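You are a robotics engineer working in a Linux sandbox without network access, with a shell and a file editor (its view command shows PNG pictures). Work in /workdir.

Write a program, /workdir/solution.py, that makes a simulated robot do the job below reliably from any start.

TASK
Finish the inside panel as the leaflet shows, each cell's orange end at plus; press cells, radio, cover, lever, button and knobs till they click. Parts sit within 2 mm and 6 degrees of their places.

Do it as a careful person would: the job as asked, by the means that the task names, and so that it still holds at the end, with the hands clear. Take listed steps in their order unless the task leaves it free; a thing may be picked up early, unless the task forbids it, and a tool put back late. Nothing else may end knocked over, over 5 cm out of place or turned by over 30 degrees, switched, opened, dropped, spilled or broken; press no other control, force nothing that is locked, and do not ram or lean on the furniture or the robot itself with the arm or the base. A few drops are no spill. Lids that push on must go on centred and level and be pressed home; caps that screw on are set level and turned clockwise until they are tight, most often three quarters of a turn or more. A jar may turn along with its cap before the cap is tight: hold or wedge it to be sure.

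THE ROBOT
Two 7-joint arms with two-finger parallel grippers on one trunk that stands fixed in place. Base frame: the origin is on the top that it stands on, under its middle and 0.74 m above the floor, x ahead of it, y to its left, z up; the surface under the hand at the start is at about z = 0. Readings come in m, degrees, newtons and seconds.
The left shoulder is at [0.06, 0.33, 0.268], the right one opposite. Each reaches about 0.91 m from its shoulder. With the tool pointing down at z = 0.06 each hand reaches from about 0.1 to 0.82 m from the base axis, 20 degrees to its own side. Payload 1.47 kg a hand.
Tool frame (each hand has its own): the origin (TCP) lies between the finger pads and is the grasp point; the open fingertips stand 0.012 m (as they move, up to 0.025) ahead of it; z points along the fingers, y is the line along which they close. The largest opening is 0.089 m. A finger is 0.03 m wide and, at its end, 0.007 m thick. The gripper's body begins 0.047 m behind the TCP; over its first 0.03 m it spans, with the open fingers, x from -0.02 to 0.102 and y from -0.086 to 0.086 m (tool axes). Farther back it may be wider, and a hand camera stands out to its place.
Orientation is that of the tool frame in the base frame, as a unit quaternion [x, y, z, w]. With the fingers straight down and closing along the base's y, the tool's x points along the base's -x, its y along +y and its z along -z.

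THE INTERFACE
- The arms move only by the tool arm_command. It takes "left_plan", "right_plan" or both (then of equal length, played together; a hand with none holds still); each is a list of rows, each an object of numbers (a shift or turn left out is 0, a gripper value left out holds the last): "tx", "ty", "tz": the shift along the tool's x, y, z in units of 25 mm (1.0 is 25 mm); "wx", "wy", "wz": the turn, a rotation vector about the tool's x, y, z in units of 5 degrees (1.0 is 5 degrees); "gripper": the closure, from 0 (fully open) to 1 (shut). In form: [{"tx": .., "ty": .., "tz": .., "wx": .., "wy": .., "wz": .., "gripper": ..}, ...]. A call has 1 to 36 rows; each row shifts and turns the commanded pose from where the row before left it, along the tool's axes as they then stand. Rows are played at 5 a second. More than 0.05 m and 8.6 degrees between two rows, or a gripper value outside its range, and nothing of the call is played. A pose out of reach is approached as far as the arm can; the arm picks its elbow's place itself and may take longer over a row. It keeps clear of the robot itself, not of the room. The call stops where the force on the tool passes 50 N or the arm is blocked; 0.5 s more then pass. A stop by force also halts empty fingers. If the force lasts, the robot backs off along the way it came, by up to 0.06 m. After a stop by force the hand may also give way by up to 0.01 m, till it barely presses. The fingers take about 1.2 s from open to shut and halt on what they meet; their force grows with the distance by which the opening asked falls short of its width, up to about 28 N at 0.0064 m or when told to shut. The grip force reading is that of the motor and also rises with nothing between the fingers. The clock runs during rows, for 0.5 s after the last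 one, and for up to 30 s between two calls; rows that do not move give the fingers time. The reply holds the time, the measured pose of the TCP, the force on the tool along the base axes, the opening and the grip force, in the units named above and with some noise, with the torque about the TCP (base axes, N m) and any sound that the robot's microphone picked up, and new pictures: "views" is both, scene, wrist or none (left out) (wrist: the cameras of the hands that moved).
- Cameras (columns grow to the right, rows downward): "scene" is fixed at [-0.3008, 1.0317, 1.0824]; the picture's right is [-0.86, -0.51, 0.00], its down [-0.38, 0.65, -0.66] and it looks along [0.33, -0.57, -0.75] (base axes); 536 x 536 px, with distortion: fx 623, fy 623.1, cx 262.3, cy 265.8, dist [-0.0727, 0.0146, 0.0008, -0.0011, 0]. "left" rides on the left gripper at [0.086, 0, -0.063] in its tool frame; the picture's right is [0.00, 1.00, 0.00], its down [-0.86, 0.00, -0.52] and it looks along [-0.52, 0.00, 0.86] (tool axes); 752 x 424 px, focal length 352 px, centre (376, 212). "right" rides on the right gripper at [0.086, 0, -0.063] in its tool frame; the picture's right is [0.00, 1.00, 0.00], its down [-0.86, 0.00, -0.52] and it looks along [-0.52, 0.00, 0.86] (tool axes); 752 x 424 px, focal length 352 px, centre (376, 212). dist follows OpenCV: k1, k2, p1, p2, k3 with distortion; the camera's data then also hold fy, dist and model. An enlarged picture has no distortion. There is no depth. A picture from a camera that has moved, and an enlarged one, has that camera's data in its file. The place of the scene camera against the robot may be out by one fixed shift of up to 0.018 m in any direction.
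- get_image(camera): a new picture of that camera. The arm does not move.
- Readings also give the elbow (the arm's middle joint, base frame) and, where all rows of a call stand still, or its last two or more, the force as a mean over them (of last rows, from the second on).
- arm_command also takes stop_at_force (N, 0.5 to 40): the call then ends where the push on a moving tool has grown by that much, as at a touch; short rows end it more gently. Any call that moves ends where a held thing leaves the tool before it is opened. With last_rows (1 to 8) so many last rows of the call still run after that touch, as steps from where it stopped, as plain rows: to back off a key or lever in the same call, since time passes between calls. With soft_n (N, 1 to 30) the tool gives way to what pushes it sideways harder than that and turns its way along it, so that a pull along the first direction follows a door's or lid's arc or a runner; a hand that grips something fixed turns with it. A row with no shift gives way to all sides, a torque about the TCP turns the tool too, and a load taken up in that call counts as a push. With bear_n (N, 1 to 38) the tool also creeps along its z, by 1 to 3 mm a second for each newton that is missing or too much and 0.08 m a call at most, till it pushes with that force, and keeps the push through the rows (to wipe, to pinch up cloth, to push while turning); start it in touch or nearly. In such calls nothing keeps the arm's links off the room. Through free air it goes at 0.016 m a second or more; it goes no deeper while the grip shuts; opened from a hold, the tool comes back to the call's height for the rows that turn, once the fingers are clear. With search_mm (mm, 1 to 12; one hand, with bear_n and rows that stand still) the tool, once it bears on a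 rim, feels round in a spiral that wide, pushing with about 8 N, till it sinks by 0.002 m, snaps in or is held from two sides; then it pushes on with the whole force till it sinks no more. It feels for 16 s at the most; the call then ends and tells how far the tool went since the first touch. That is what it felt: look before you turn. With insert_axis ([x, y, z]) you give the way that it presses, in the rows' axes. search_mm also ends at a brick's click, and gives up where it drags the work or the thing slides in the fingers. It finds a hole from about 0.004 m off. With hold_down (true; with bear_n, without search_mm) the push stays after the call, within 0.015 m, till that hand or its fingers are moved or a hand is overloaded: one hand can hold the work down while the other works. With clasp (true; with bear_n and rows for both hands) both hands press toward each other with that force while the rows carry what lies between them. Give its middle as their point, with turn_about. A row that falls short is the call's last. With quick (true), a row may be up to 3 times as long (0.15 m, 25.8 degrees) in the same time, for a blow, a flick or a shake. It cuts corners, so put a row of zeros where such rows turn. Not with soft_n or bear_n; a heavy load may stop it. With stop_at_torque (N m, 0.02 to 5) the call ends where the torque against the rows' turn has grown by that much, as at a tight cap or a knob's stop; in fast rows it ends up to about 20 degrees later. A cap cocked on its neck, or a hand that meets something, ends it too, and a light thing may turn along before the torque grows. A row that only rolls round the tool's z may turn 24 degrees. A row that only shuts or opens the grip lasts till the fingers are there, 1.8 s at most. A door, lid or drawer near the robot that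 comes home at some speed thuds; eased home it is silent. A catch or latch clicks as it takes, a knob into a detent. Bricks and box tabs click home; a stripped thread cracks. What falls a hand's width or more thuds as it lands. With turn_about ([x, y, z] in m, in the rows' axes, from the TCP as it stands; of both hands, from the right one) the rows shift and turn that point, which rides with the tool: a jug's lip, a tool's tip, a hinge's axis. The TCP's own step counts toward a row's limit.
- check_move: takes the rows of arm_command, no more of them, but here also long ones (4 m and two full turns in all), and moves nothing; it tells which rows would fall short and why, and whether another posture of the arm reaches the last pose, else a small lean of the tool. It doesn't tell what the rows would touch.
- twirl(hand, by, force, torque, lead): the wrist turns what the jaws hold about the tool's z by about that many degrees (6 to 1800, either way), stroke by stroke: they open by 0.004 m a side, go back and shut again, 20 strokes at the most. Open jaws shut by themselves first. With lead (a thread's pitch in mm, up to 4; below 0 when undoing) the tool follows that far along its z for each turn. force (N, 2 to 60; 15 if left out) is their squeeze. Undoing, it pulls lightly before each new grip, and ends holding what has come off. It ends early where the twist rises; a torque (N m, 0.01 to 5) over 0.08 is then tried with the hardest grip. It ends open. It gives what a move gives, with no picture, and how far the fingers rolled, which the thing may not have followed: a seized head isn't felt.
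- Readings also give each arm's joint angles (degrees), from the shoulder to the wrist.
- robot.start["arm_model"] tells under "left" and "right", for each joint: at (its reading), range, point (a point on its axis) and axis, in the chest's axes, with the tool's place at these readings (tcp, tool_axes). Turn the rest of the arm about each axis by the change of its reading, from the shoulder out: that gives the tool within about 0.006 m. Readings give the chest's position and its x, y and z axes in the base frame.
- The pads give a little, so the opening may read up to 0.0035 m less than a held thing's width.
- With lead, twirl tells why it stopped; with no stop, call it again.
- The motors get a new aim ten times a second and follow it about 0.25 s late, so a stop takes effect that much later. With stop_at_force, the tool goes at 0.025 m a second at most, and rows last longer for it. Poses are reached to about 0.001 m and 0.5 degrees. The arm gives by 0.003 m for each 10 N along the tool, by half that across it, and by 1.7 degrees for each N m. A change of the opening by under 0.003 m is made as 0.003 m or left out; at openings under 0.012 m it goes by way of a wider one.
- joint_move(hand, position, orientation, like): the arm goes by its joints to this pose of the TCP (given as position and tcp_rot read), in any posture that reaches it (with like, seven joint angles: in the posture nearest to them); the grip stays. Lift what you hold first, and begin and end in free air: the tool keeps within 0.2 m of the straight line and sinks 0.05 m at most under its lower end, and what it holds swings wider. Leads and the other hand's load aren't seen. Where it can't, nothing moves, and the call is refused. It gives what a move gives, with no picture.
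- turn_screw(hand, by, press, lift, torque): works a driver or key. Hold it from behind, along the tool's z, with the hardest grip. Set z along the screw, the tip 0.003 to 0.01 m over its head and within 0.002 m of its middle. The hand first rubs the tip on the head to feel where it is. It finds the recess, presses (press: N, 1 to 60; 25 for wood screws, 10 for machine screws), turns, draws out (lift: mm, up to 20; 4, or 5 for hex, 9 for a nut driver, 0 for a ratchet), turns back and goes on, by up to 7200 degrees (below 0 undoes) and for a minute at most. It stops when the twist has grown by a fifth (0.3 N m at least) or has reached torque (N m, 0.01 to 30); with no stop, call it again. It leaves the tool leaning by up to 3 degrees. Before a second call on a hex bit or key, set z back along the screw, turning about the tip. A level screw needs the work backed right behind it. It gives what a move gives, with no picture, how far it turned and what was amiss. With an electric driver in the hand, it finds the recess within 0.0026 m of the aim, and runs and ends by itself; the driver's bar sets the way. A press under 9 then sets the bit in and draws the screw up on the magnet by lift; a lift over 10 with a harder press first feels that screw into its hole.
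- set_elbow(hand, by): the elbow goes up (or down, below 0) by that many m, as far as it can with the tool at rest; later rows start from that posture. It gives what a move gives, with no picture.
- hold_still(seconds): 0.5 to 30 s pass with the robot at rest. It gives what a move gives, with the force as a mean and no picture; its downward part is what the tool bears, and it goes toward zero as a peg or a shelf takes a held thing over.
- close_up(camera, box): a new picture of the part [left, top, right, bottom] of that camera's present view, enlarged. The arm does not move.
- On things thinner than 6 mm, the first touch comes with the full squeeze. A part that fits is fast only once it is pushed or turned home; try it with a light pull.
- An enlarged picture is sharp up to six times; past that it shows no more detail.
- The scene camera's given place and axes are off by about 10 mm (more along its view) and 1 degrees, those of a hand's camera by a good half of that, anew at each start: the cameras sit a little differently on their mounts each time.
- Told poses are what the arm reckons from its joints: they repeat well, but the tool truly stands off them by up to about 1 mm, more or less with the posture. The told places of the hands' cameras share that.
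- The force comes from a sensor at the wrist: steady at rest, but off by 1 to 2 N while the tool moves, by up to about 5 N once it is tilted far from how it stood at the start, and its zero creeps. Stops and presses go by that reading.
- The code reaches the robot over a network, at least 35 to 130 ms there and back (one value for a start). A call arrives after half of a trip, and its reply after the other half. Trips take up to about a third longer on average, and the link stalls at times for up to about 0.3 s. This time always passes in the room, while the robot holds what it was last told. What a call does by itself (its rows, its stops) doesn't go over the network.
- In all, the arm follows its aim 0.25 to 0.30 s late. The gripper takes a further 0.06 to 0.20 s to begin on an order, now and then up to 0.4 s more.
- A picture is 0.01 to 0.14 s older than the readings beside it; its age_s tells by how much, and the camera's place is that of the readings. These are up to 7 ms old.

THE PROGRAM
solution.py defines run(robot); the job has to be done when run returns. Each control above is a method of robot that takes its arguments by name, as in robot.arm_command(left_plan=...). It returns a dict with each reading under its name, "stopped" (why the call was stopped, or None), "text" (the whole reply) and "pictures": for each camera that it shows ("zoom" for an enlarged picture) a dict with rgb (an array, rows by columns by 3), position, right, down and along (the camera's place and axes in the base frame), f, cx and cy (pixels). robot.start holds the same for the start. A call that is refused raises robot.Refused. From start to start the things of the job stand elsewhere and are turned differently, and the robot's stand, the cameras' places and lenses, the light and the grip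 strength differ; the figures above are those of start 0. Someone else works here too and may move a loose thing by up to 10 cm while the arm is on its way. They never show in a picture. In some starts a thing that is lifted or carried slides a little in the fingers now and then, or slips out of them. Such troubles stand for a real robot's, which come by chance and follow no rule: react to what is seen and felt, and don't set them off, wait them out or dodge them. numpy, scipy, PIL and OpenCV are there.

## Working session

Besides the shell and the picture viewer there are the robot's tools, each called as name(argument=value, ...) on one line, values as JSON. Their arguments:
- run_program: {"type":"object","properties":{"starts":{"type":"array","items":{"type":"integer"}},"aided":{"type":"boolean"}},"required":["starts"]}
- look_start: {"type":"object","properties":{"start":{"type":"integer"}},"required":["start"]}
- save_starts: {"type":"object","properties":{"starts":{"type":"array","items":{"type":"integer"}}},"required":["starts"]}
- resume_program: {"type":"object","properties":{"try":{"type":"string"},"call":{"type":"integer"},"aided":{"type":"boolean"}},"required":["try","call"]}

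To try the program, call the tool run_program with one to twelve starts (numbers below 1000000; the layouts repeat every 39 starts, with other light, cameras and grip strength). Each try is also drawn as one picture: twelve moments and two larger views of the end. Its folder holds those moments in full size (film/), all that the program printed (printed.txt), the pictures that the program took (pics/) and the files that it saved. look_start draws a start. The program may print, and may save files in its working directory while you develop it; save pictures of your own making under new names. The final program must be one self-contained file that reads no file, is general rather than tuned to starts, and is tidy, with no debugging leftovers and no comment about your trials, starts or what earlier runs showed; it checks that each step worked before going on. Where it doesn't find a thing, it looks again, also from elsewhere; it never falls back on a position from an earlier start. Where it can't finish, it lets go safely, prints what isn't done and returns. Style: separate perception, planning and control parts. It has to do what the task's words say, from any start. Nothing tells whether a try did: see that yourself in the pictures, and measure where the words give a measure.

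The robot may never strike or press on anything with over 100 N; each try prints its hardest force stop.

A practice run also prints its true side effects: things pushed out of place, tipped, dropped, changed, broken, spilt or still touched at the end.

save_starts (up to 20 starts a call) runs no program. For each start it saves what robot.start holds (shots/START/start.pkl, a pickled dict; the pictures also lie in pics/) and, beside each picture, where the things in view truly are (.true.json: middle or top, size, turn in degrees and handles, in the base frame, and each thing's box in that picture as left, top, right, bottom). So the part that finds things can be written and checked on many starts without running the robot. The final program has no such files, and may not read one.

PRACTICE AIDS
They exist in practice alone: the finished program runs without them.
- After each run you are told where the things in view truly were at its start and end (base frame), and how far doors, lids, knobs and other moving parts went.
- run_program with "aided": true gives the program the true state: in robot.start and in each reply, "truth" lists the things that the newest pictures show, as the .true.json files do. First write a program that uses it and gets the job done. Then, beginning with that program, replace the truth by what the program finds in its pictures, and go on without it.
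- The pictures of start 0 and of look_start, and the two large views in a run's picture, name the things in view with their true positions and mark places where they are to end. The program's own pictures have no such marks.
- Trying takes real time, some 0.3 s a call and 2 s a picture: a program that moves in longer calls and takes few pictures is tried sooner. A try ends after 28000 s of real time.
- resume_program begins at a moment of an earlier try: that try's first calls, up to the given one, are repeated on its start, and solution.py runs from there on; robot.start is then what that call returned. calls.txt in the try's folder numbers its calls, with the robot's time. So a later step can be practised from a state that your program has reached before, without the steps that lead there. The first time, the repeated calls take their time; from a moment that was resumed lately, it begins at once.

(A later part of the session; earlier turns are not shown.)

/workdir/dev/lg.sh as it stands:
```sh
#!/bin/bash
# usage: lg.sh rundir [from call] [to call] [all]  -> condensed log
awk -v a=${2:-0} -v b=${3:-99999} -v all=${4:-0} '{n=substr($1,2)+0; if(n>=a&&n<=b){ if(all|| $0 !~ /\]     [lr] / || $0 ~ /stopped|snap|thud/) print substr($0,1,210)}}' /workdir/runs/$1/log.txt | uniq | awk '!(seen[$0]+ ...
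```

run_program(starts=[180,182,183,184,185,187,188,189,190,191,192,193])

```text
start 180: the program ran to its end; ended at 1113 s after 512 calls; force stops 0; side effects: none; picture: runs/032_start180/film.png
truly, at the start (base frame, m): cell carrier middle [0.252, -0.032, 0.011], turned -93.0 degrees; return spring cassette middle [0.365, 0.304, 0.009], turned 75.0 degrees; radio module middle [0.409, 0.599, 0.005], turned -119.0 degrees; alkaline cell middle [0.159, 0.093, 0.012], turned -93.0 degrees; alkaline cell middle [0.156, 0.045, 0.012], turned 87.0 degrees; alkaline cell middle [0.154, -0.003, 0.012], turned 87.0 degrees; alkaline cell middle [0.152, -0.051, 0.012], turned -93.0 degrees; cell cover middle [0.508, -0.071, 0.009], turned -43.0 degrees; paddle lever middle [0.394, 0.184, 0.01], turned -105.0 degrees; lever button middle [0.158, 0.253, 0.007], turned 109.0 degrees; thumb turn knob middle [0.169, 0.318, 0.013], turned -20.0 degrees; privacy turn knob middle [0.379, 0.482, 0.013], turned -130.0 degrees; lever parts board middle [0.185, 0.584, 0.013], turned -79.0 degrees; inside panel leaflet middle [0.573, 0.263, 0.133], turned -85.0 degrees; inside panel housing middle [0.27, 0.25, 0.022], turned -90.0 degrees; cell board middle [0.155, 0.02, 0.005], turned -93.0 degrees
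truly, at the end (base frame, m): return spring cassette middle [0.27, 0.262, 0.034], turned 90.0 degrees; radio module middle [0.27, 0.21, 0.033], turned 90.0 degrees; cell cover middle [0.27, 0.14, 0.044], turned -90.0 degrees; paddle lever middle [0.271, 0.236, 0.059], turned -89.0 degrees; lever button middle [0.27, 0.262, 0.075], turned 105.0 degrees; thumb turn knob middle [0.169, 0.318, 0.013], turned -20.0 degrees; privacy turn knob middle [0.27, 0.366, 0.039], turned -90.0 degrees; lever parts board middle [0.185, 0.584, 0.013], turned -79.0 degrees
[507, 3 retries] Stopped, as no way was found to take the thumb knob. Not fitted: thumb knob.
[509, 3 retries] end clock 1113.0 cpu 399 wall 2255

start 182: the program ran to its end; ended at 1330 s after 606 calls; force stops 0; side effects: none; picture: runs/032_start182/film.png
truly, at the start (base frame, m): cell carrier middle [0.4, -0.032, 0.011], turned -13.0 degrees; return spring cassette middle [0.151, 0.03, 0.009], turned 11.0 degrees; lever spindle middle [0.299, 0.474, 0.025], turned -109.0 degrees; radio module middle [0.38, 0.075, 0.005], turned 174.0 degrees; alkaline cell middle [0.212, -0.204, 0.012], turned -96.0 degrees; alkaline cell middle [0.207, -0.252, 0.012], turned 84.0 degrees; alkaline cell middle [0.202, -0.299, 0.012], turned 84.0 degrees; alkaline cell middle [0.197, -0.347, 0.012], turned -96.0 degrees; cell cover middle [0.379, -0.214, 0.009], turned 149.0 degrees; paddle lever middle [0.356, 0.285, 0.013], turned -53.0 degrees; lever button middle [0.165, 0.264, 0.007], turned -80.0 degrees; thumb turn knob middle [0.475, 0.315, 0.013], turned -125.0 degrees; privacy turn knob middle [0.41, 0.143, 0.013], turned -146.0 degrees; inside panel leaflet middle [0.572, 0.06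, 0.133], turned -91.0 degrees; lever parts board middle [0.308, 0.391, 0.013], turned -109.0 degrees; inside panel housing middle [0.27, 0.05, 0.022], turned -90.0 degrees
truly, at the end (base frame, m): return spring cassette middle [0.27, 0.063, 0.034], turned 90.0 degrees; radio module middle [0.27, 0.011, 0.033], turned -90.0 degrees; cell cover middle [0.27, -0.059, 0.044], turned 90.0 degrees; paddle lever middle [0.27, 0.037, 0.059], turned -90.0 degrees; lever button middle [0.27, 0.063, 0.075], turned -135.0 degrees; thumb turn knob middle [0.27, 0.119, 0.039], turned -90.0 degrees; privacy turn knob middle [0.27, 0.167, 0.039], turned -90.0 degrees
[601, 4 retries] All parts are fitted.
[603, 4 retries] end clock 1330.4 cpu 612 wall 2853

start 183: the program ran to its end; ended at 777 s after 434 calls; force stops 0; side effects: none; picture: runs/032_start183/film.png
truly, at the start (base frame, m): cell carrier middle [0.365, -0.19, 0.011], turned 67.0 degrees; return spring cassette middle [0.355, 0.012, 0.009], turned 27.0 degrees; lever spindle middle [0.188, 0.414, 0.025], turned -85.0 degrees; radio module middle [0.375, -0.095, 0.005], turned -177.0 degrees; alkaline cell middle [0.23, -0.229, 0.012], turned -95.0 degrees; alkaline cell middle [0.226, -0.277, 0.012], turned 85.0 degrees; alkaline cell middle [0.222, -0.325, 0.012], turned 85.0 degrees; alkaline cell middle [0.217, -0.373, 0.012], turned -95.0 degrees; cell cover middle [0.464, -0.335, 0.009], turned -76.0 degrees; paddle lever middle [0.291, 0.483, 0.011], turned 88.0 degrees; lever button middle [0.314, -0.071, 0.007], turned 17.0 degrees; thumb turn knob middle [0.381, 0.271, 0.013], turned -129.0 degrees; privacy turn knob middle [0.222, 0.35, 0.018], turned -170.0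 degrees; inside panel leaflet middle [0.532, 0.004, 0.133], turned -92.0 degrees; lever parts board middle [0.23, 0.342, 0.013], turned -85.0 degrees; inside panel housing middle [0.22, 0.0, 0.022], turned -90.0 degrees
truly, at the end (base frame, m): return spring cassette middle [0.22, 0.012, 0.034], turned -90.0 degrees; radio module middle [0.22, -0.04, 0.033], turned 90.0 degrees; cell cover middle [0.22, -0.11, 0.044], turned 90.0 degrees; paddle lever middle [0.22, -0.014, 0.059], turned -90.0 degrees; lever button middle [0.22, 0.012, 0.075], turned 15.0 degrees; thumb turn knob middle [0.22, 0.068, 0.039], turned 90.0 degrees; privacy turn knob middle [0.22, 0.116, 0.039], turned -90.0 degrees
[432, 2 retries] All parts are fitted.
[434, 2 retries] end clock 777.1 cpu 175 wall 1408

start 184: the program ran to its end; ended at 995 s after 490 calls; force stops 0; side effects: none; picture: runs/032_start184/film.png
truly, at the start (base frame, m): cell carrier middle [0.366, -0.217, 0.011], turned 106.0 degrees; return spring cassette middle [0.387, -0.003, 0.009], turned 119.0 degrees; lever spindle middle [0.263, 0.345, 0.025], turned -89.0 degrees; radio module middle [0.388, -0.095, 0.005], turned -43.0 degrees; alkaline cell middle [0.173, -0.294, 0.012], turned -72.0 degrees; alkaline cell middle [0.188, -0.34, 0.012], turned 108.0 degrees; alkaline cell middle [0.203, -0.385, 0.012], turned 108.0 degrees; alkaline cell middle [0.218, -0.431, 0.012], turned -72.0 degrees; cell cover middle [0.433, -0.495, 0.009], turned -146.0 degrees; paddle lever middle [0.13, 0.026, 0.01], turned 91.0 degrees; lever button middle [0.338, 0.432, 0.007], turned -39.0 degrees; thumb turn knob middle [0.435, 0.197, 0.013], turned 49.0 degrees; privacy turn knob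 middle [0.385, 0.068, 0.013], turned 156.0 degrees; inside panel leaflet middle [0.573, -0.154, 0.133], turned -90.0 degrees; inside panel housing middle [0.27, -0.05, 0.022], turned -90.0 degrees; cell board middle [0.196, -0.363, 0.005], turned -72.0 degrees
truly, at the end (base frame, m): return spring cassette middle [0.27, -0.038, 0.034], turned -90.0 degrees; radio module middle [0.27, -0.09, 0.033], turned -90.0 degrees; cell cover middle [0.27, -0.16, 0.044], turned 90.0 degrees; paddle lever middle [0.27, -0.064, 0.059], turned -90.0 degrees; lever button middle [0.27, -0.038, 0.075], turned 77.0 degrees; thumb turn knob middle [0.27, 0.018, 0.039], turned 90.0 degrees; privacy turn knob middle [0.27, 0.066, 0.039], turned 90.0 degrees
[488, 0 retries] All parts are fitted.
[490, 0 retries] end clock 995.0 cpu 240 wall 1850

start 185: the program ran to its end; ended at 787 s after 426 calls; force stops 0; side effects: none; picture: runs/032_start185/film.png
truly, at the start (base frame, m): cell carrier middle [0.396, -0.061, 0.011], turned 13.0 degrees; return spring cassette middle [0.411, 0.081, 0.009], turned -54.0 degrees; lever spindle middle [0.254, 0.537, 0.025], turned -94.0 degrees; alkaline cell middle [0.177, -0.086, 0.012], turned -72.0 degrees; alkaline cell middle [0.192, -0.131, 0.012], turned 108.0 degrees; alkaline cell middle [0.207, -0.177, 0.012], turned 108.0 degrees; alkaline cell middle [0.222, -0.223, 0.012], turned -72.0 degrees; cell cover middle [0.541, -0.201, 0.009], turned -177.0 degrees; paddle lever middle [0.397, 0.224, 0.01], turned -160.0 degrees; lever button middle [0.522, 0.497, 0.007], turned 122.0 degrees; thumb turn knob middle [0.314, 0.427, 0.018], turned 102.0 degrees; privacy turn knob middle [0.144, 0.514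, 0.013], turned -40.0 degrees; inside panel leaflet middle [0.591, 0.122, 0.133], turned -83.0 degrees; lever parts board middle [0.284, 0.46, 0.013], turned -94.0 degrees; inside panel housing middle [0.27, 0.15, 0.022], turned -90.0 degrees; cell board middle [0.2, -0.155, 0.005], turned -72.0 degrees
truly, at the end (base frame, m): return spring cassette middle [0.27, 0.162, 0.034], turned 91.0 degrees; radio module middle [0.27, 0.11, 0.033], turned 90.0 degrees; cell cover middle [0.27, 0.04, 0.044], turned 91.0 degrees; paddle lever middle [0.27, 0.136, 0.059], turned -90.0 degrees; lever button middle [0.27, 0.162, 0.075], turned -14.0 degrees; thumb turn knob middle [0.27, 0.218, 0.039], turned -90.0 degrees; privacy turn knob middle [0.27, 0.266, 0.039], turned -90.0 degrees
[424, 1 retries] All parts are fitted.
[426, 1 retries] end clock 786.8 cpu 160 wall 1452

start 187: the program ran to its end; ended at 925 s after 480 calls; force stops 0; side effects: none; picture: runs/032_start187/film.png
truly, at the start (base frame, m): cell carrier middle [0.334, -0.431, 0.011], turned 5.0 degrees; return spring cassette middle [0.375, 0.135, 0.009], turned 55.0 degrees; lever spindle middle [0.201, 0.189, 0.025], turned -93.0 degrees; radio module middle [0.36, -0.207, 0.005], turned 4.0 degrees; alkaline cell middle [0.127, -0.437, 0.012], turned -103.0 degrees; alkaline cell middle [0.117, -0.484, 0.012], turned 77.0 degrees; alkaline cell middle [0.106, -0.531, 0.012], turned 77.0 degrees; alkaline cell middle [0.095, -0.577, 0.012], turned -103.0 degrees; cell cover middle [0.43, -0.58, 0.009], turned -118.0 degrees; paddle lever middle [0.28, 0.11, 0.02], turned 164.0 degrees; lever button middle [0.334, -0.057, 0.007], turned -94.0 degrees; inside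 panel leaflet middle [0.519, -0.277, 0.133], turned -84.0 degrees; cell board middle [0.111, -0.508, 0.005], turned -103.0 degrees; lever parts board middle [0.232, 0.112, 0.013], turned -93.0 degrees; inside panel housing middle [0.22, -0.2, 0.022], turned -90.0 degrees; parts bin middle [0.85, 0.09, 0.148], turned 90.0 degrees
truly, at the end (base frame, m): return spring cassette middle [0.221, -0.188, 0.034], turned -90.0 degrees; radio module middle [0.221, -0.24, 0.033], turned 89.0 degrees; cell cover middle [0.22, -0.31, 0.044], turned -90.0 degrees; paddle lever middle [0.22, -0.214, 0.059], turned -90.0 degrees; lever button middle [0.22, -0.188, 0.075], turned -135.0 degrees; thumb turn knob middle [0.22, -0.132, 0.039], turned 90.0 degrees; privacy turn knob middle [0.22, -0.084, 0.039], turned -90.0 degrees
[472, 1 retries] All parts are fitted.
[474, 1 retries] end clock 924.7 cpu 182 wall 1689

start 188: the program ran to its end; ended at 7092 s after 1390 calls; force stops 0; side effects: inside lever on the floor; picture: runs/032_start188/film.png
truly, at the start (base frame, m): cell carrier middle [0.417, -0.241, 0.011], turned -4.0 degrees; return spring cassette middle [0.295, 0.122, 0.009], turned -32.0 degrees; lever spindle middle [0.175, 0.586, 0.025], turned -85.0 degrees; radio module middle [0.337, 0.198, 0.005], turned -68.0 degrees; alkaline cell middle [0.147, -0.04, 0.012], turned -87.0 degrees; alkaline cell middle [0.15, -0.088, 0.012], turned 93.0 degrees; alkaline cell middle [0.152, -0.136, 0.012], turned 93.0 degrees; alkaline cell middle [0.154, -0.184, 0.012], turned -87.0 degrees; cell cover middle [0.373, -0.048, 0.009], turned -56.0 degrees; paddle lever middle [0.042, 0.588, 0.01], turned 152.0 degrees; lever button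 middle [0.331, 0.574, 0.007], turned -154.0 degrees; thumb turn knob middle [0.24, 0.475, 0.018], turned -35.0 degrees; privacy turn knob middle [0.214, 0.621, 0.018], turned -169.0 degrees; inside panel leaflet middle [0.503, 0.299, 0.133], turned -82.0 degrees; inside panel housing middle [0.22, 0.2, 0.022], turned -90.0 degrees; lever parts board middle [0.217, 0.515, 0.013], turned -85.0 degrees
truly, at the end (base frame, m): return spring cassette middle [0.221, 0.213, 0.034], turned 90.0 degrees; radio module middle [0.22, 0.16, 0.033], turned -91.0 degrees; cell cover middle [0.22, 0.091, 0.044], turned -90.0 degrees; lever button middle [0.331, 0.574, 0.007], turned -154.0 degrees; thumb turn knob middle [0.24, 0.475, 0.018], turned -35.0 degrees; privacy turn knob middle [0.214, 0.621, 0.018], turned -169.0 degrees
[1387, 16 retries] Stopped, as the lever is nowhere to be seen. Not fitted: lever, button, privacy knob, thumb knob.
[1389, 16 retries] end clock 7092.3 cpu 13067 wall 19521

start 189: the program ran to its end; ended at 1289 s after 575 calls; force stops 0; side effects: none; picture: runs/032_start189/film.png
truly, at the start (base frame, m): cell carrier middle [0.347, -0.398, 0.011], turned 41.0 degrees; return spring cassette middle [0.118, -0.089, 0.009], turned -75.0 degrees; lever spindle middle [0.25, 0.25, 0.025], turned -90.0 degrees; radio module middle [0.131, -0.25, 0.005], turned -87.0 degrees; alkaline cell middle [0.232, -0.412, 0.012], turned -118.0 degrees; alkaline cell middle [0.209, -0.455, 0.012], turned 62.0 degrees; alkaline cell middle [0.186, -0.497, 0.012], turned 62.0 degrees; alkaline cell middle [0.164, -0.539, 0.012], turned -118.0 degrees; cell cover middle [0.363, -0.27, 0.009], turned 82.0 degrees; paddle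 lever middle [0.22, 0.333, 0.01], turned -26.0 degrees; lever button middle [0.183, -0.146, 0.007], turned 171.0 degrees; thumb turn knob middle [0.098, 0.234, 0.013], turned 64.0 degrees; privacy turn knob middle [0.379, -0.086, 0.013], turned -81.0 degrees; inside panel housing middle [0.27, -0.15, 0.022], turned -90.0 degrees; inside panel leaflet middle [0.577, -0.191, 0.133], turned -92.0 degrees; lever parts board middle [0.285, 0.175, 0.013], turned -90.0 degrees
truly, at the end (base frame, m): return spring cassette middle [0.27, -0.138, 0.034], turned -90.0 degrees; radio module middle [0.27, -0.19, 0.033], turned 90.0 degrees; cell cover middle [0.27, -0.26, 0.044], turned 90.0 degrees; paddle lever middle [0.27, -0.164, 0.059], turned -90.0 degrees; lever button middle [0.27, -0.138, 0.075], turned -60.0 degrees; thumb turn knob middle [0.27, -0.082, 0.039], turned 90.0 degrees; privacy turn knob middle [0.27, -0.034, 0.039], turned -91.0 degrees
[570, 4 retries] All parts are fitted.
[573, 4 retries] end clock 1288.5 cpu 546 wall 2775

start 190: the program ran to its end; ended at 3360 s after 685 calls; force stops 0; side effects: none; picture: runs/032_start190/film.png
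truly, at the start (base frame, m): cell carrier middle [0.386, -0.133, 0.011], turned 93.0 degrees; return spring cassette middle [0.368, 0.021, 0.009], turned -36.0 degrees; lever spindle middle [0.248, 0.442, 0.025], turned -92.0 degrees; radio module middle [0.159, 0.039, 0.005], turned 141.0 degrees; alkaline cell middle [0.238, -0.188, 0.012], turned -110.0 degrees; alkaline cell middle [0.221, -0.233, 0.012], turned 70.0 degrees; alkaline cell middle [0.205, -0.278, 0.012], turned 70.0 degrees; alkaline cell middle [0.188, -0.323, 0.012], turned -110.0 degrees; cell cover middle [0.339, -0.25, 0.009], turned 100.0 degrees; paddle lever middle [0.079, 0.081, 0.01], turned -59.0 degrees; lever button middle [0.201, 0.53, 0.007], turned 153.0 degrees; thumb turn knob middle [0.408, 0.419, 0.013], turned -138.0 degrees; privacy turn knob middle [0.287, 0.418, 0.015], turned 84.0 degrees; inside panel leaflet middle [0.587, -0.021, 0.133], turned -95.0 degrees; lever parts board middle [0.28, 0.365, 0.013], turned -92.0 degrees; inside panel housing middle [0.27, 0.05, 0.022], turned -90.0 degrees
truly, at the end (base frame, m): cell carrier middle [0.386, -0.133, 0.011], turned 93.0 degrees; return spring cassette middle [0.368, 0.021, 0.009], turned -36.0 degrees; lever spindle middle [0.248, 0.442, 0.025], turned -92.0 degrees; radio module middle [0.141, 0.051, 0.005], turned -160.0 degrees; alkaline cell middle [0.238, -0.188, 0.012], turned -110.0 degrees; alkaline cell middle [0.221, -0.233, 0.012], turned 70.0 degrees; alkaline cell middle [0.205, -0.278, 0.012], turned 70.0 degrees; cell cover middle [0.339, -0.25, 0.009], turned 100.0 degrees; paddle lever middle [0.079, 0.081, 0.01], turned -59.0 degrees; lever button middle [0.201, 0.53, 0.007], turned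 153.0 degrees; thumb turn knob middle [0.408, 0.419, 0.013], turned -138.0 degrees; privacy turn knob middle [0.287, 0.418, 0.015], turned 84.0 degrees
[683, 8 retries] Stopped, as the radio is nowhere to be seen. Not fitted: radio, carrier, cell, cover, cassette, spindle, lever, button, privacy knob, thumb knob.
[685, 8 retries] end clock 3360.4 cpu 3929 wall 7599

start 191: the program ran to its end; ended at 1030 s after 511 calls; force stops 0; side effects: none; picture: runs/032_start191/film.png
truly, at the start (base frame, m): cell carrier middle [0.403, -0.021, 0.011], turned 106.0 degrees; return spring cassette middle [0.108, 0.182, 0.009], turned -15.0 degrees; lever spindle middle [0.25, 0.45, 0.025], turned -90.0 degrees; radio module middle [0.448, 0.217, 0.005], turned 67.0 degrees; alkaline cell middle [0.145, -0.069, 0.012], turned -76.0 degrees; alkaline cell middle [0.156, -0.116, 0.012], turned 104.0 degrees; alkaline cell middle [0.167, -0.162, 0.012], turned 104.0 degrees; alkaline cell middle [0.179, -0.209, 0.012], turned -76.0 degrees; cell cover middle [0.348, -0.3, 0.009], turned -115.0 degrees; paddle lever middle [0.416, 0.345, 0.01], turned 141.0 degrees; lever button middle [0.191, 0.303, 0.007], turned 120.0 degrees; thumb turn knob middle [0.34, 0.466, 0.018], turned -20.0 degrees; privacy turn knob middle [0.42, 0.152, 0.013], turned -82.0 degrees; inside panel leaflet middle [0.574, -0.058, 0.133], turned -94.0 degrees; inside panel housing middle [0.27, 0.05, 0.022], turned -90.0 degrees; lever parts board middle [0.285, 0.375, 0.013], turned -90.0 degrees
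truly, at the end (base frame, m): return spring cassette middle [0.27, 0.063, 0.034], turned 90.0 degrees; radio module middle [0.27, 0.011, 0.034], turned 90.0 degrees; cell cover middle [0.27, -0.059, 0.044], turned -90.0 degrees; paddle lever middle [0.27, 0.037, 0.059], turned -90.0 degrees; lever button middle [0.27, 0.063, 0.075], turned 77.0 degrees; thumb turn knob middle [0.27, 0.119, 0.039], turned -90.0 degrees; privacy turn knob middle [0.27, 0.167, 0.039], turned 91.0 degrees
[509, 5 retries] All parts are fitted.
[511, 5 retries] end clock 1030.2 cpu 271 wall 1990

start 192: the program ran to its end; ended at 775 s after 413 calls; force stops 0; side effects: none; picture: runs/032_start192/film.png
truly, at the start (base frame, m): cell carrier middle [0.304, -0.383, 0.011], turned -37.0 degrees; return spring cassette middle [0.379, -0.006, 0.009], turned -81.0 degrees; lever spindle middle [0.288, 0.339, 0.025], turned -90.0 degrees; radio module middle [0.41, -0.11, 0.005], turned 144.0 degrees; alkaline cell middle [0.165, -0.184, 0.012], turned -89.0 degrees; alkaline cell middle [0.166, -0.232, 0.012], turned 91.0 degrees; alkaline cell middle [0.166, -0.28, 0.012], turned 91.0 degrees; alkaline cell middle [0.167, -0.328, 0.012], turned -89.0 degrees; cell cover middle [0.292, -0.555, 0.009], turned -145.0 degrees; paddle lever middle [0.082, 0.136, 0.01], turned -96.0 degrees; lever button middle [0.147, 0.17, 0.007], turned 44.0 degrees; thumb turn knob middle [0.433, 0.419, 0.013], turned 110.0 degrees; privacy turn knob middle [0.436, 0.098, 0.013], turned 11.0 degrees; inside panel leaflet middle [0.604, 0.04, 0.133], turned -92.0 degrees; inside panel housing middle [0.27, -0.05, 0.022], turned -90.0 degrees; lever parts board middle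 [0.323, 0.264, 0.013], turned -90.0 degrees
truly, at the end (base frame, m): return spring cassette middle [0.271, -0.038, 0.034], turned -90.0 degrees; radio module middle [0.271, -0.091, 0.033], turned 90.0 degrees; cell cover middle [0.27, -0.161, 0.044], turned -90.0 degrees; paddle lever middle [0.27, -0.065, 0.059], turned -90.0 degrees; lever button middle [0.27, -0.039, 0.075], turned 134.0 degrees; thumb turn knob middle [0.27, 0.017, 0.039], turned -90.0 degrees; privacy turn knob middle [0.27, 0.065, 0.039], turned 90.0 degrees
[411, 0 retries] All parts are fitted.
[413, 0 retries] end clock 775.4 cpu 150 wall 1388

start 193: the program ran to its end; ended at 1400 s after 603 calls; force stops 0; side effects: none; picture: runs/032_start193/film.png
truly, at the start (base frame, m): cell carrier middle [0.032, -0.206, 0.011], turned 86.0 degrees; return spring cassette middle [0.081, 0.166, 0.009], turned -167.0 degrees; lever spindle middle [0.178, 0.444, 0.025], turned -87.0 degrees; radio module middle [0.399, 0.395, 0.005], turned 67.0 degrees; alkaline cell middle [0.199, -0.182, 0.012], turned -90.0 degrees; alkaline cell middle [0.199, -0.23, 0.012], turned 90.0 degrees; alkaline cell middle [0.199, -0.278, 0.012], turned 90.0 degrees; alkaline cell middle [0.199, -0.326, 0.012], turned -90.0 degrees; cell cover middle [0.305, -0.214, 0.009], turned 81.0 degrees; paddle lever middle [0.181, 0.299, 0.017], turned 97.0 degrees; lever button middle [0.091, 0.235, 0.007], turned -5.0 degrees; thumb turn knob middle [0.376, 0.489, 0.013], turned -76.0 degrees; privacy turn knob middle [0.348, 0.026, 0.013], turned -113.0 degrees; inside panel leaflet middle [0.514, 0.12, 0.133], turned -83.0 degrees; inside panel housing middle [0.22, 0.05, 0.022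], turned -90.0 degrees; cell board middle [0.199, -0.255, 0.005], turned -90.0 degrees
truly, at the end (base frame, m): return spring cassette middle [0.221, 0.063, 0.034], turned -90.0 degrees; radio module middle [0.221, 0.011, 0.033], turned 89.0 degrees; cell cover middle [0.221, -0.059, 0.044], turned 90.0 degrees; paddle lever middle [0.221, 0.037, 0.059], turned -90.0 degrees; lever button middle [0.22, 0.063, 0.075], turned 107.0 degrees; thumb turn knob middle [0.22, 0.119, 0.039], turned -90.0 degrees; privacy turn knob middle [0.22, 0.167, 0.039], turned -90.0 degrees
[597, 11 retries] All parts are fitted.
[599, 11 retries] end clock 1399.8 cpu 651 wall 3124
```

```bash
cd /workdir; grep -n "PRINT" runs/032*/log.txt | grep -v "end clock\|All parts" | cut -c10-130 | sed 's/log.txt:[0-9]*://; s/PRINT Trying again://'
```

```text
start180/[226 398.5]  the cover slipped out of the fingers.
start180/[248 444.9]  the cover slipped out of the fingers.
start180/[305 559.5]  the spindle lies a little otherwise than it seemed.
start180/[507 1077.4] PRINT Stopped, as no way was found to take the thumb knob. Not fitted: thumb knob.
start182/[75 164.1]  the radio slipped out of the fingers.
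start182/[318 690.6]  the cover slipped out of the fingers.
start182/[503 1072.8]  the thumb knob slipped out of the fingers.
start182/[565 1253.9]  the thumb knob slipped out of the fingers.
start183/[249 447.4]  the cover has moved in the fingers.
start183/[255 455.6]  the cover has moved in the fingers.
start185/[228 401.5]  the right hand did not arrive.
start187/[266 486.0]  the cover has moved in the fingers.
start188/[255 459.6]  the fingers missed the cassette.
start188/[329 619.4]  the lever slipped out of the fingers.
start188/[469 1486.5]  the lever lies a little otherwise than it seemed.
start188/[476 1508.2]  the fingers missed the lever.
start188/[541 1856.8]  the lever is not where it was.
start188/[604 2175.3]  the lever is not where it was.
start188/[666 2493.1]  the lever is not where it was.
start188/[728 2808.6]  the lever lies a little otherwise than it seemed.
start188/[735 2822.8]  the fingers missed the lever.
start188/[798 3139.0]  the lever is not where it was.
start188/[865 3467.0]  the fingers missed the lever.
start188/[879 3517.5]  the fingers missed the lever.
start188/[940 3832.6]  the lever is not where it was.
start188/[957 3922.6]  the fingers missed the lever.
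start188/[1019 4239.6]  the lever is not where it was.
start188/[1198 5569.7]  the lever is not where it was.
start188/[1387 7057.4] PRINT Stopped, as the lever is nowhere to be seen. Not fitted: lever, button, privacy
start189/[55 111.9]  the radio slipped out of the fingers.
start189/[230 617.2]  the cell slipped out of the fingers.
start189/[340 808.7]  the cover slipped out of the fingers.
start189/[353 853.4]  the cover is not where it was.
start190/[54 104.5]  the radio slipped out of the fingers.
start190/[169 624.3]  the radio lies a little otherwise than it seemed.
start190/[172 626.9]  the radio lies a little otherwise than it seemed.
start190/[175 629.4]  the radio lies a little otherwise than it seemed.
start190/[178 631.7]  the radio lies a little otherwise than it seemed.
start190/[186 643.0]  the fingers missed the radio.
start190/[281 949.7]  the fingers missed the radio.
start190/[382 1447.4]  the radio is not where it was.
start190/[683 3352.4] PRINT Stopped, as the radio is nowhere to be seen. Not fitted: radio, carrier, cell, co
start191/[239 441.1]  the cover slipped out of the fingers.
start191/[288 539.7]  the cassette slipped out of the fingers.
start191/[383 763.1]  the button slipped out of the fingers.
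start191/[414 843.5]  the button did not find its socket.
start191/[459 918.9]  the thumb knob slipped out of the fingers.
start193/[96 223.8]  the carrier slipped out of the fingers.
start193/[138 333.9]  the carrier did not find its socket.
start193/[144 339.0]  the carrier has moved in the fingers.
start193/[301 605.7]  the cover has moved in the fingers.
start193/[352 710.2]  the spindle lies a little otherwise than it seemed.
start193/[384 789.1]  the lever lies a little otherwise than it seemed.
start193/[393 828.8]  the fingers missed the lever.
start193/[441 1053.2]  the lever lies a little otherwise than it seemed.
start193/[461 1123.6]  the lever did not find its socket.
start193/[466 1127.6]  the lever has moved in the fingers.
start193/[478 1143.3]  the left arm was stopped on its way.
```

```bash
cd /workdir && for a in 180:226 182:75 182:318 188:329 189:55 190:54 191:239 191:288 193:96; do r=${a%:*}; n=${a#*:}; echo "--- $r"; dev/lg.sh 032_start$r $((n-7)) $n 1 | grep -v "ADVANCE\|PRINT\|plan_look" | cut -c1-150 | tail -9; done
```

```text
--- 180
[219 388.1]     r joint_move p [508.  -70.7  93.4] e [ 0.1 -0.1  0.4] gap 25.5 F [-0.3  0.3  0.6]   
[221 388.1]   confirm cover [-0.  -0.7 -0.1  0.3 -0.1 -0. ] 1.02 [507.8 -71.4   8.5]
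[222 390.2]     r rows4  p [507.8 -71.5  69.3] e [-0.   0.1  0.3] gap 25.5 F [-0.4  0.3  0.5]   
[223 392.6]     r rows9 stop_at_force=6 p [508.1 -71.2  34.6] e [0.3 0.3 1.6] gap 25.5 F [-0.9 -0.2  2.7]   
[224 394.3]     r grip 1.00 p [507.8 -70.8  34.7] e [-0.   0.7  1.7] gap 11.6 F [-0.7  0.4  3.8]   
[226 398.5]   !! arm_command the cover slipped out of the fingers
--- 182
[68 148.2]     l grip 1.00 p [361.4 -63.3 176.8] e [-0.1  0.5 -0.1] gap 10.1 F [-0.5 -1.5  1.1]   
[69 149.4]     r grip 0.59 p [ 354.8 -111.3  174.7] e [ 0.  -0.2  0.2] gap 35.9 F [-0.1  0.  -1.6]   
[70 151.4]     r rows7  p [ 359.4 -140.2  226.9] e [0.2 0.2 0.2] gap 35.9 F [-0.1 -0.1 -2. ]   
[71 151.4]   in hand radio [-0.4  0.2  0.4 -0.1 -0.6  0.2] sup 0.93 0.93
[71 151.4]   plan_put 0s left cost 0.6 tilt 1 w 10.1 open 14 short 0 grip [  -0.4    0.1   41.6    0.6 -179.2    0.2]
[72 154.4]     r joint_move p [ 439.6 -525.   343.8] e [1.  1.3 0.1] gap 35.9 F [ 0.   0.3 -0.8]   
[73 157.0]     r joint_move p [ 105.3 -830.   365.8] e [ 1.1  0.9 -0.2] gap 35.9 F [ 0.1 -0.7  0.4]   
[75 164.1]   !! joint_move the radio slipped out of the fingers
--- 182
[311 680.4]     r joint_move p [ 379.2 -213.7   92.6] e [-0.1  0.2 -0.6] gap 26.5 F [ 0.1 -0.1 -0.4]   
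[313 680.4]   confirm cover [-0.2 -0.2  0.4 -0.  -0.1 -0. ] 1.04 [ 379.3 -213.9    9.1]
[314 682.1]     r rows3  p [ 378.4 -214.    69.5] e [-0.6  0.  -0.1] gap 26.5 F [ 0.2 -0.3 -0.6]   
[315 684.8]     r rows9 stop_at_force=6 p [ 378.9 -214.1   35.1] e [0. 0. 0.] gap 26.5 F [0.7 0.  0.5] stopped in row 9 (  
[316 686.4]     r grip 1.00 p [ 378.8 -214.2   35.2] e [-0.1 -0.1  0.1] gap 11.7 F [-0.5 -0.3  1.5]   
[318 690.6]   !! arm_command the cover slipped out of the fingers
--- 188
[322 604.3]     l rows4  p [ 55.8 580.5  79.9] e [-0.1 -0.4 -0. ] gap 48.9 F [-0.3  0.2  0.5]   
[323 606.8]     l rows9 stop_at_force=6 p [ 59.  579.2  43.9] e [ 0.4 -0.2 -0.1] gap 48.9 F [-0.3  0.5  0.3]   
[324 608.5]     l grip 1.00 p [ 59.  579.2  44.1] e [ 0.4 -0.2  0.1] gap 34.8 F [-0.1  0.6  0.5]   
[325 610.7]     l rows8  p [ 59.  578.9  99.3] e [ 0.  -0.3  0.2] gap 34.8 F [ 0.1  0.4 -0.7]   
[326 610.7]   in hand lever [-0.1 -0.   0.1  0.3  0.5  0.1] sup 0.63 0.94
[326 610.7]   plan_put 0s left cost 9.7 tilt 15 w 34.8 open 39 short 0 grip [   0.1    4.2   41.4  119.3 -119.4   14.9]
[327 614.8]     l joint_move p [131.3 642.9 118.8] e [-0.8 -0.2  0.5] gap 34.8 F [-0.2  0.9 -0.3]   
[327 614.8]   !! joint_move the robot refused joint_move: it found no way there; nothing moved
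[329 619.4]   !! joint_move the lever slipped out of the fingers
--- 189
[49 100.4]     l rows4  p [ 129.5 -234.4   62.8] e [-0.1  0.1 -0.3] gap 42.4 F [ 0.2 -0.1  0.1]   
[50 103.0]     l rows10 stop_at_force=6 p [ 129.8 -243.1   28.2] e [-0.3  0.2  0. ] gap 42.4 F [ 0.3 -0.2 -0.2]   
[51 104.6]     l grip 1.00 p [ 130.5 -243.4   28.3] e [ 0.4 -0.1  0.1] gap 27.9 F [0.6 0.1 0.9]   
[52 106.8]     l rows8  p [ 129.9 -230.8   81.6] e [ 0.1  0.1 -0.1] gap 27.9 F [0.2 0.1 0. ]   
[53 106.8]   in hand radio [-0.6  0.   0.2 -0.1 -0.3 -0.2] sup 0.9 0.95
[53 106.8]   plan_put 0s None
[53 106.8]   plan_exchange 0s None
[53 106.8]   plan_set_down 0s left cost 4.0 tilt 15 w 27.9 open 36 short 0 grip [  0.4 -23.1  19.6 -80.1 -80.3 -61.5]
[55 111.9]   !! joint_move the radio slipped out of the fingers
--- 190
[47 88.7]     r rows3  p [147.6  48.7  61.3] e [-0.7  0.4 -0.5] gap 41.8 F [0.2 0.  0.2]   
[48 91.1]     r rows9 stop_at_force=6 p [147.8  49.1  26. ] e [-0.1  0.7  0.1] gap 41.8 F [ 0.1 -0.5  0.3]   
[49 92.7]     r grip 1.00 p [148.1  48.5  26.1] e [0.2 0.1 0.2] gap 28.1 F [ 0.4 -0.4  0. ]   
[50 94.9]     r rows8  p [147.9  49.   81. ] e [-0.2  0.5 -0.1] gap 28.1 F [ 0.4  0.  -0.2]   
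[51 94.9]   in hand radio [-0.  -0.2 -0.   0.   1.7 -0. ] sup 0.86 0.86
[51 94.9]   plan_put 0s None
[51 94.9]   plan_exchange 4s ('right cost 0.0 tilt 54 w 28.1 open 36 short 0.0 grip [ -0.  -21.   -2.3 -70.5 -70.3 -68.6]', 'left cost 0.0 tilt 48 w 1
[52 100.5]     r joint_move p [147.9  49.8 131.7] e [-0.2  0.5  0.7] gap 28.1 F [ 0.3 -0.1  0.6]   
[54 104.5]   !! joint_move the radio slipped out of the fingers
--- 191
[232 427.9]   confirm cover [ 0.1 -0.1  0.2  0.  -0.1  0. ] 1.0 [ 348.5 -298.7    8.6]
[233 429.6]     l rows3  p [ 348.  -298.5   69.2] e [-0.4  0.2  0.1] gap 26.0 F [ 0.1  0.1 -0.2]   
[234 432.0]     l rows9 stop_at_force=6 p [ 348.  -298.8   34. ] e [-0.5 -0.1  0.9] gap 26.0 F [ 0.2 -0.2  0.2]   
[235 433.6]     l grip 1.00 p [ 348.1 -298.3   33.9] e [-0.4  0.4  0.8] gap 11.5 F [ 0.1 -0.4  1.5]   
[236 435.7]     l rows8  p [ 348.2 -298.3   88.8] e [ 0.1 -0.  -0.1] gap 11.5 F [ 0.1  0.  -0.7]   
[237 435.7]   in hand cover [-0.6 -0.2  0.1  0.   0.4  0.4] sup 0.76 0.9
[237 435.7]   plan_put 0s left cost 0.3 tilt 0 w 11.5 open 16 short 0 grip [ -0.3  -0.1  34.2  -0.4 179.6   0.2]
[239 441.1]   !! joint_move the cover slipped out of the fingers
--- 191
[281 528.8]     r joint_move p [109.3 181.9  95.6] e [ 0.7 -0.5 -0.1] gap 35.7 F [ 0.  -0.1  0.7]   
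[283 528.8]   confirm cassette [-0.7  0.  -0.1 -0.   0.2 -0.9] 0.95 [108.  182.4   9. ]
[284 531.5]     r rows4  p [108.  182.3  71.5] e [-0.1 -0.1 -0.1] gap 35.7 F [-0.1  0.   0.5]   
[285 533.9]     r rows9 stop_at_force=6 p [107.5 182.3  35.9] e [-0.5 -0.1  0.3] gap 35.7 F [ 0.2 -0.1  0.3]   
[286 535.5]     r grip 1.00 p [107.7 182.2  35.8] e [-0.3 -0.2  0.2] gap 21.6 F [-0.1 -0.3  0.5]   
[288 539.7]   !! arm_command the cassette slipped out of the fingers
--- 193
[89 209.1]     r grip 1.00 p [  31.6 -223.3   36.9] e [ 0.3 -0.3  0.1] gap 58.0 F [-0.4  0.   0.1]   
[90 211.2]     r rows8  p [  33.8 -199.    84.9] e [ 0.3 -0.6 -0.3] gap 58.0 F [-0.5  0.3 -0.2]   
[91 211.2]   in hand carrier [-0.   0.2  0.1  0.1  0.1 -0.3] sup 0.64 0.72
[91 211.2]   plan_put 0s right cost 10.4 tilt 30 w 58.0 open 62 short 4 grip [  -0.    17.    37.1 -110.1  110.7   29.5]
[92 215.8]     r joint_move p [  33.8 -199.4  135.4] e [-0.2 -0.2  0.6] gap 58.0 F [-0.3 -0.1 -0.2]   
[93 217.8]     r joint_move p [ 69.4 -89.5 193. ] e [ 0.8 -0.4 -0. ] gap 58.0 F [-0.3 -0.1 -0.5]   
[94 219.6]     r joint_move p [220.8 -44.1 152.2] e [ 0.2 -0.3  0.1] gap 58.0 F [-0.6  0.  -0.5]   
[96 223.8]   !! joint_move the carrier slipped out of the fingers
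```

```bash
cd /workdir; ls; wc -l src/*.py; ls runs | tail -15
```

```text
__pycache__
dev
pics
runs
shots
solution.py
src
start0
   191 src/a_geometry.py
    57 src/b1_hand.py
   186 src/b2_parts.py
   106 src/b3_arm.py
   135 src/b4_world.py
   191 src/c1_fit.py
   129 src/c2_chart.py
   278 src/c3_parts.py
    67 src/d1_grips.py
   211 src/d2_room.py
   287 src/d3_moves.py
   127 src/e1_rig.py
    65 src/e2_mover.py
   198 src/e3_scout.py
   188 src/e4_fitter.py
    91 src/f_job.py
  2507 total
031_start176
031_start177
031_start179
032_start180
032_start182
032_start183
032_start184
032_start185
032_start187
032_start188
032_start189
032_start190
032_start191
032_start192
032_start193
```

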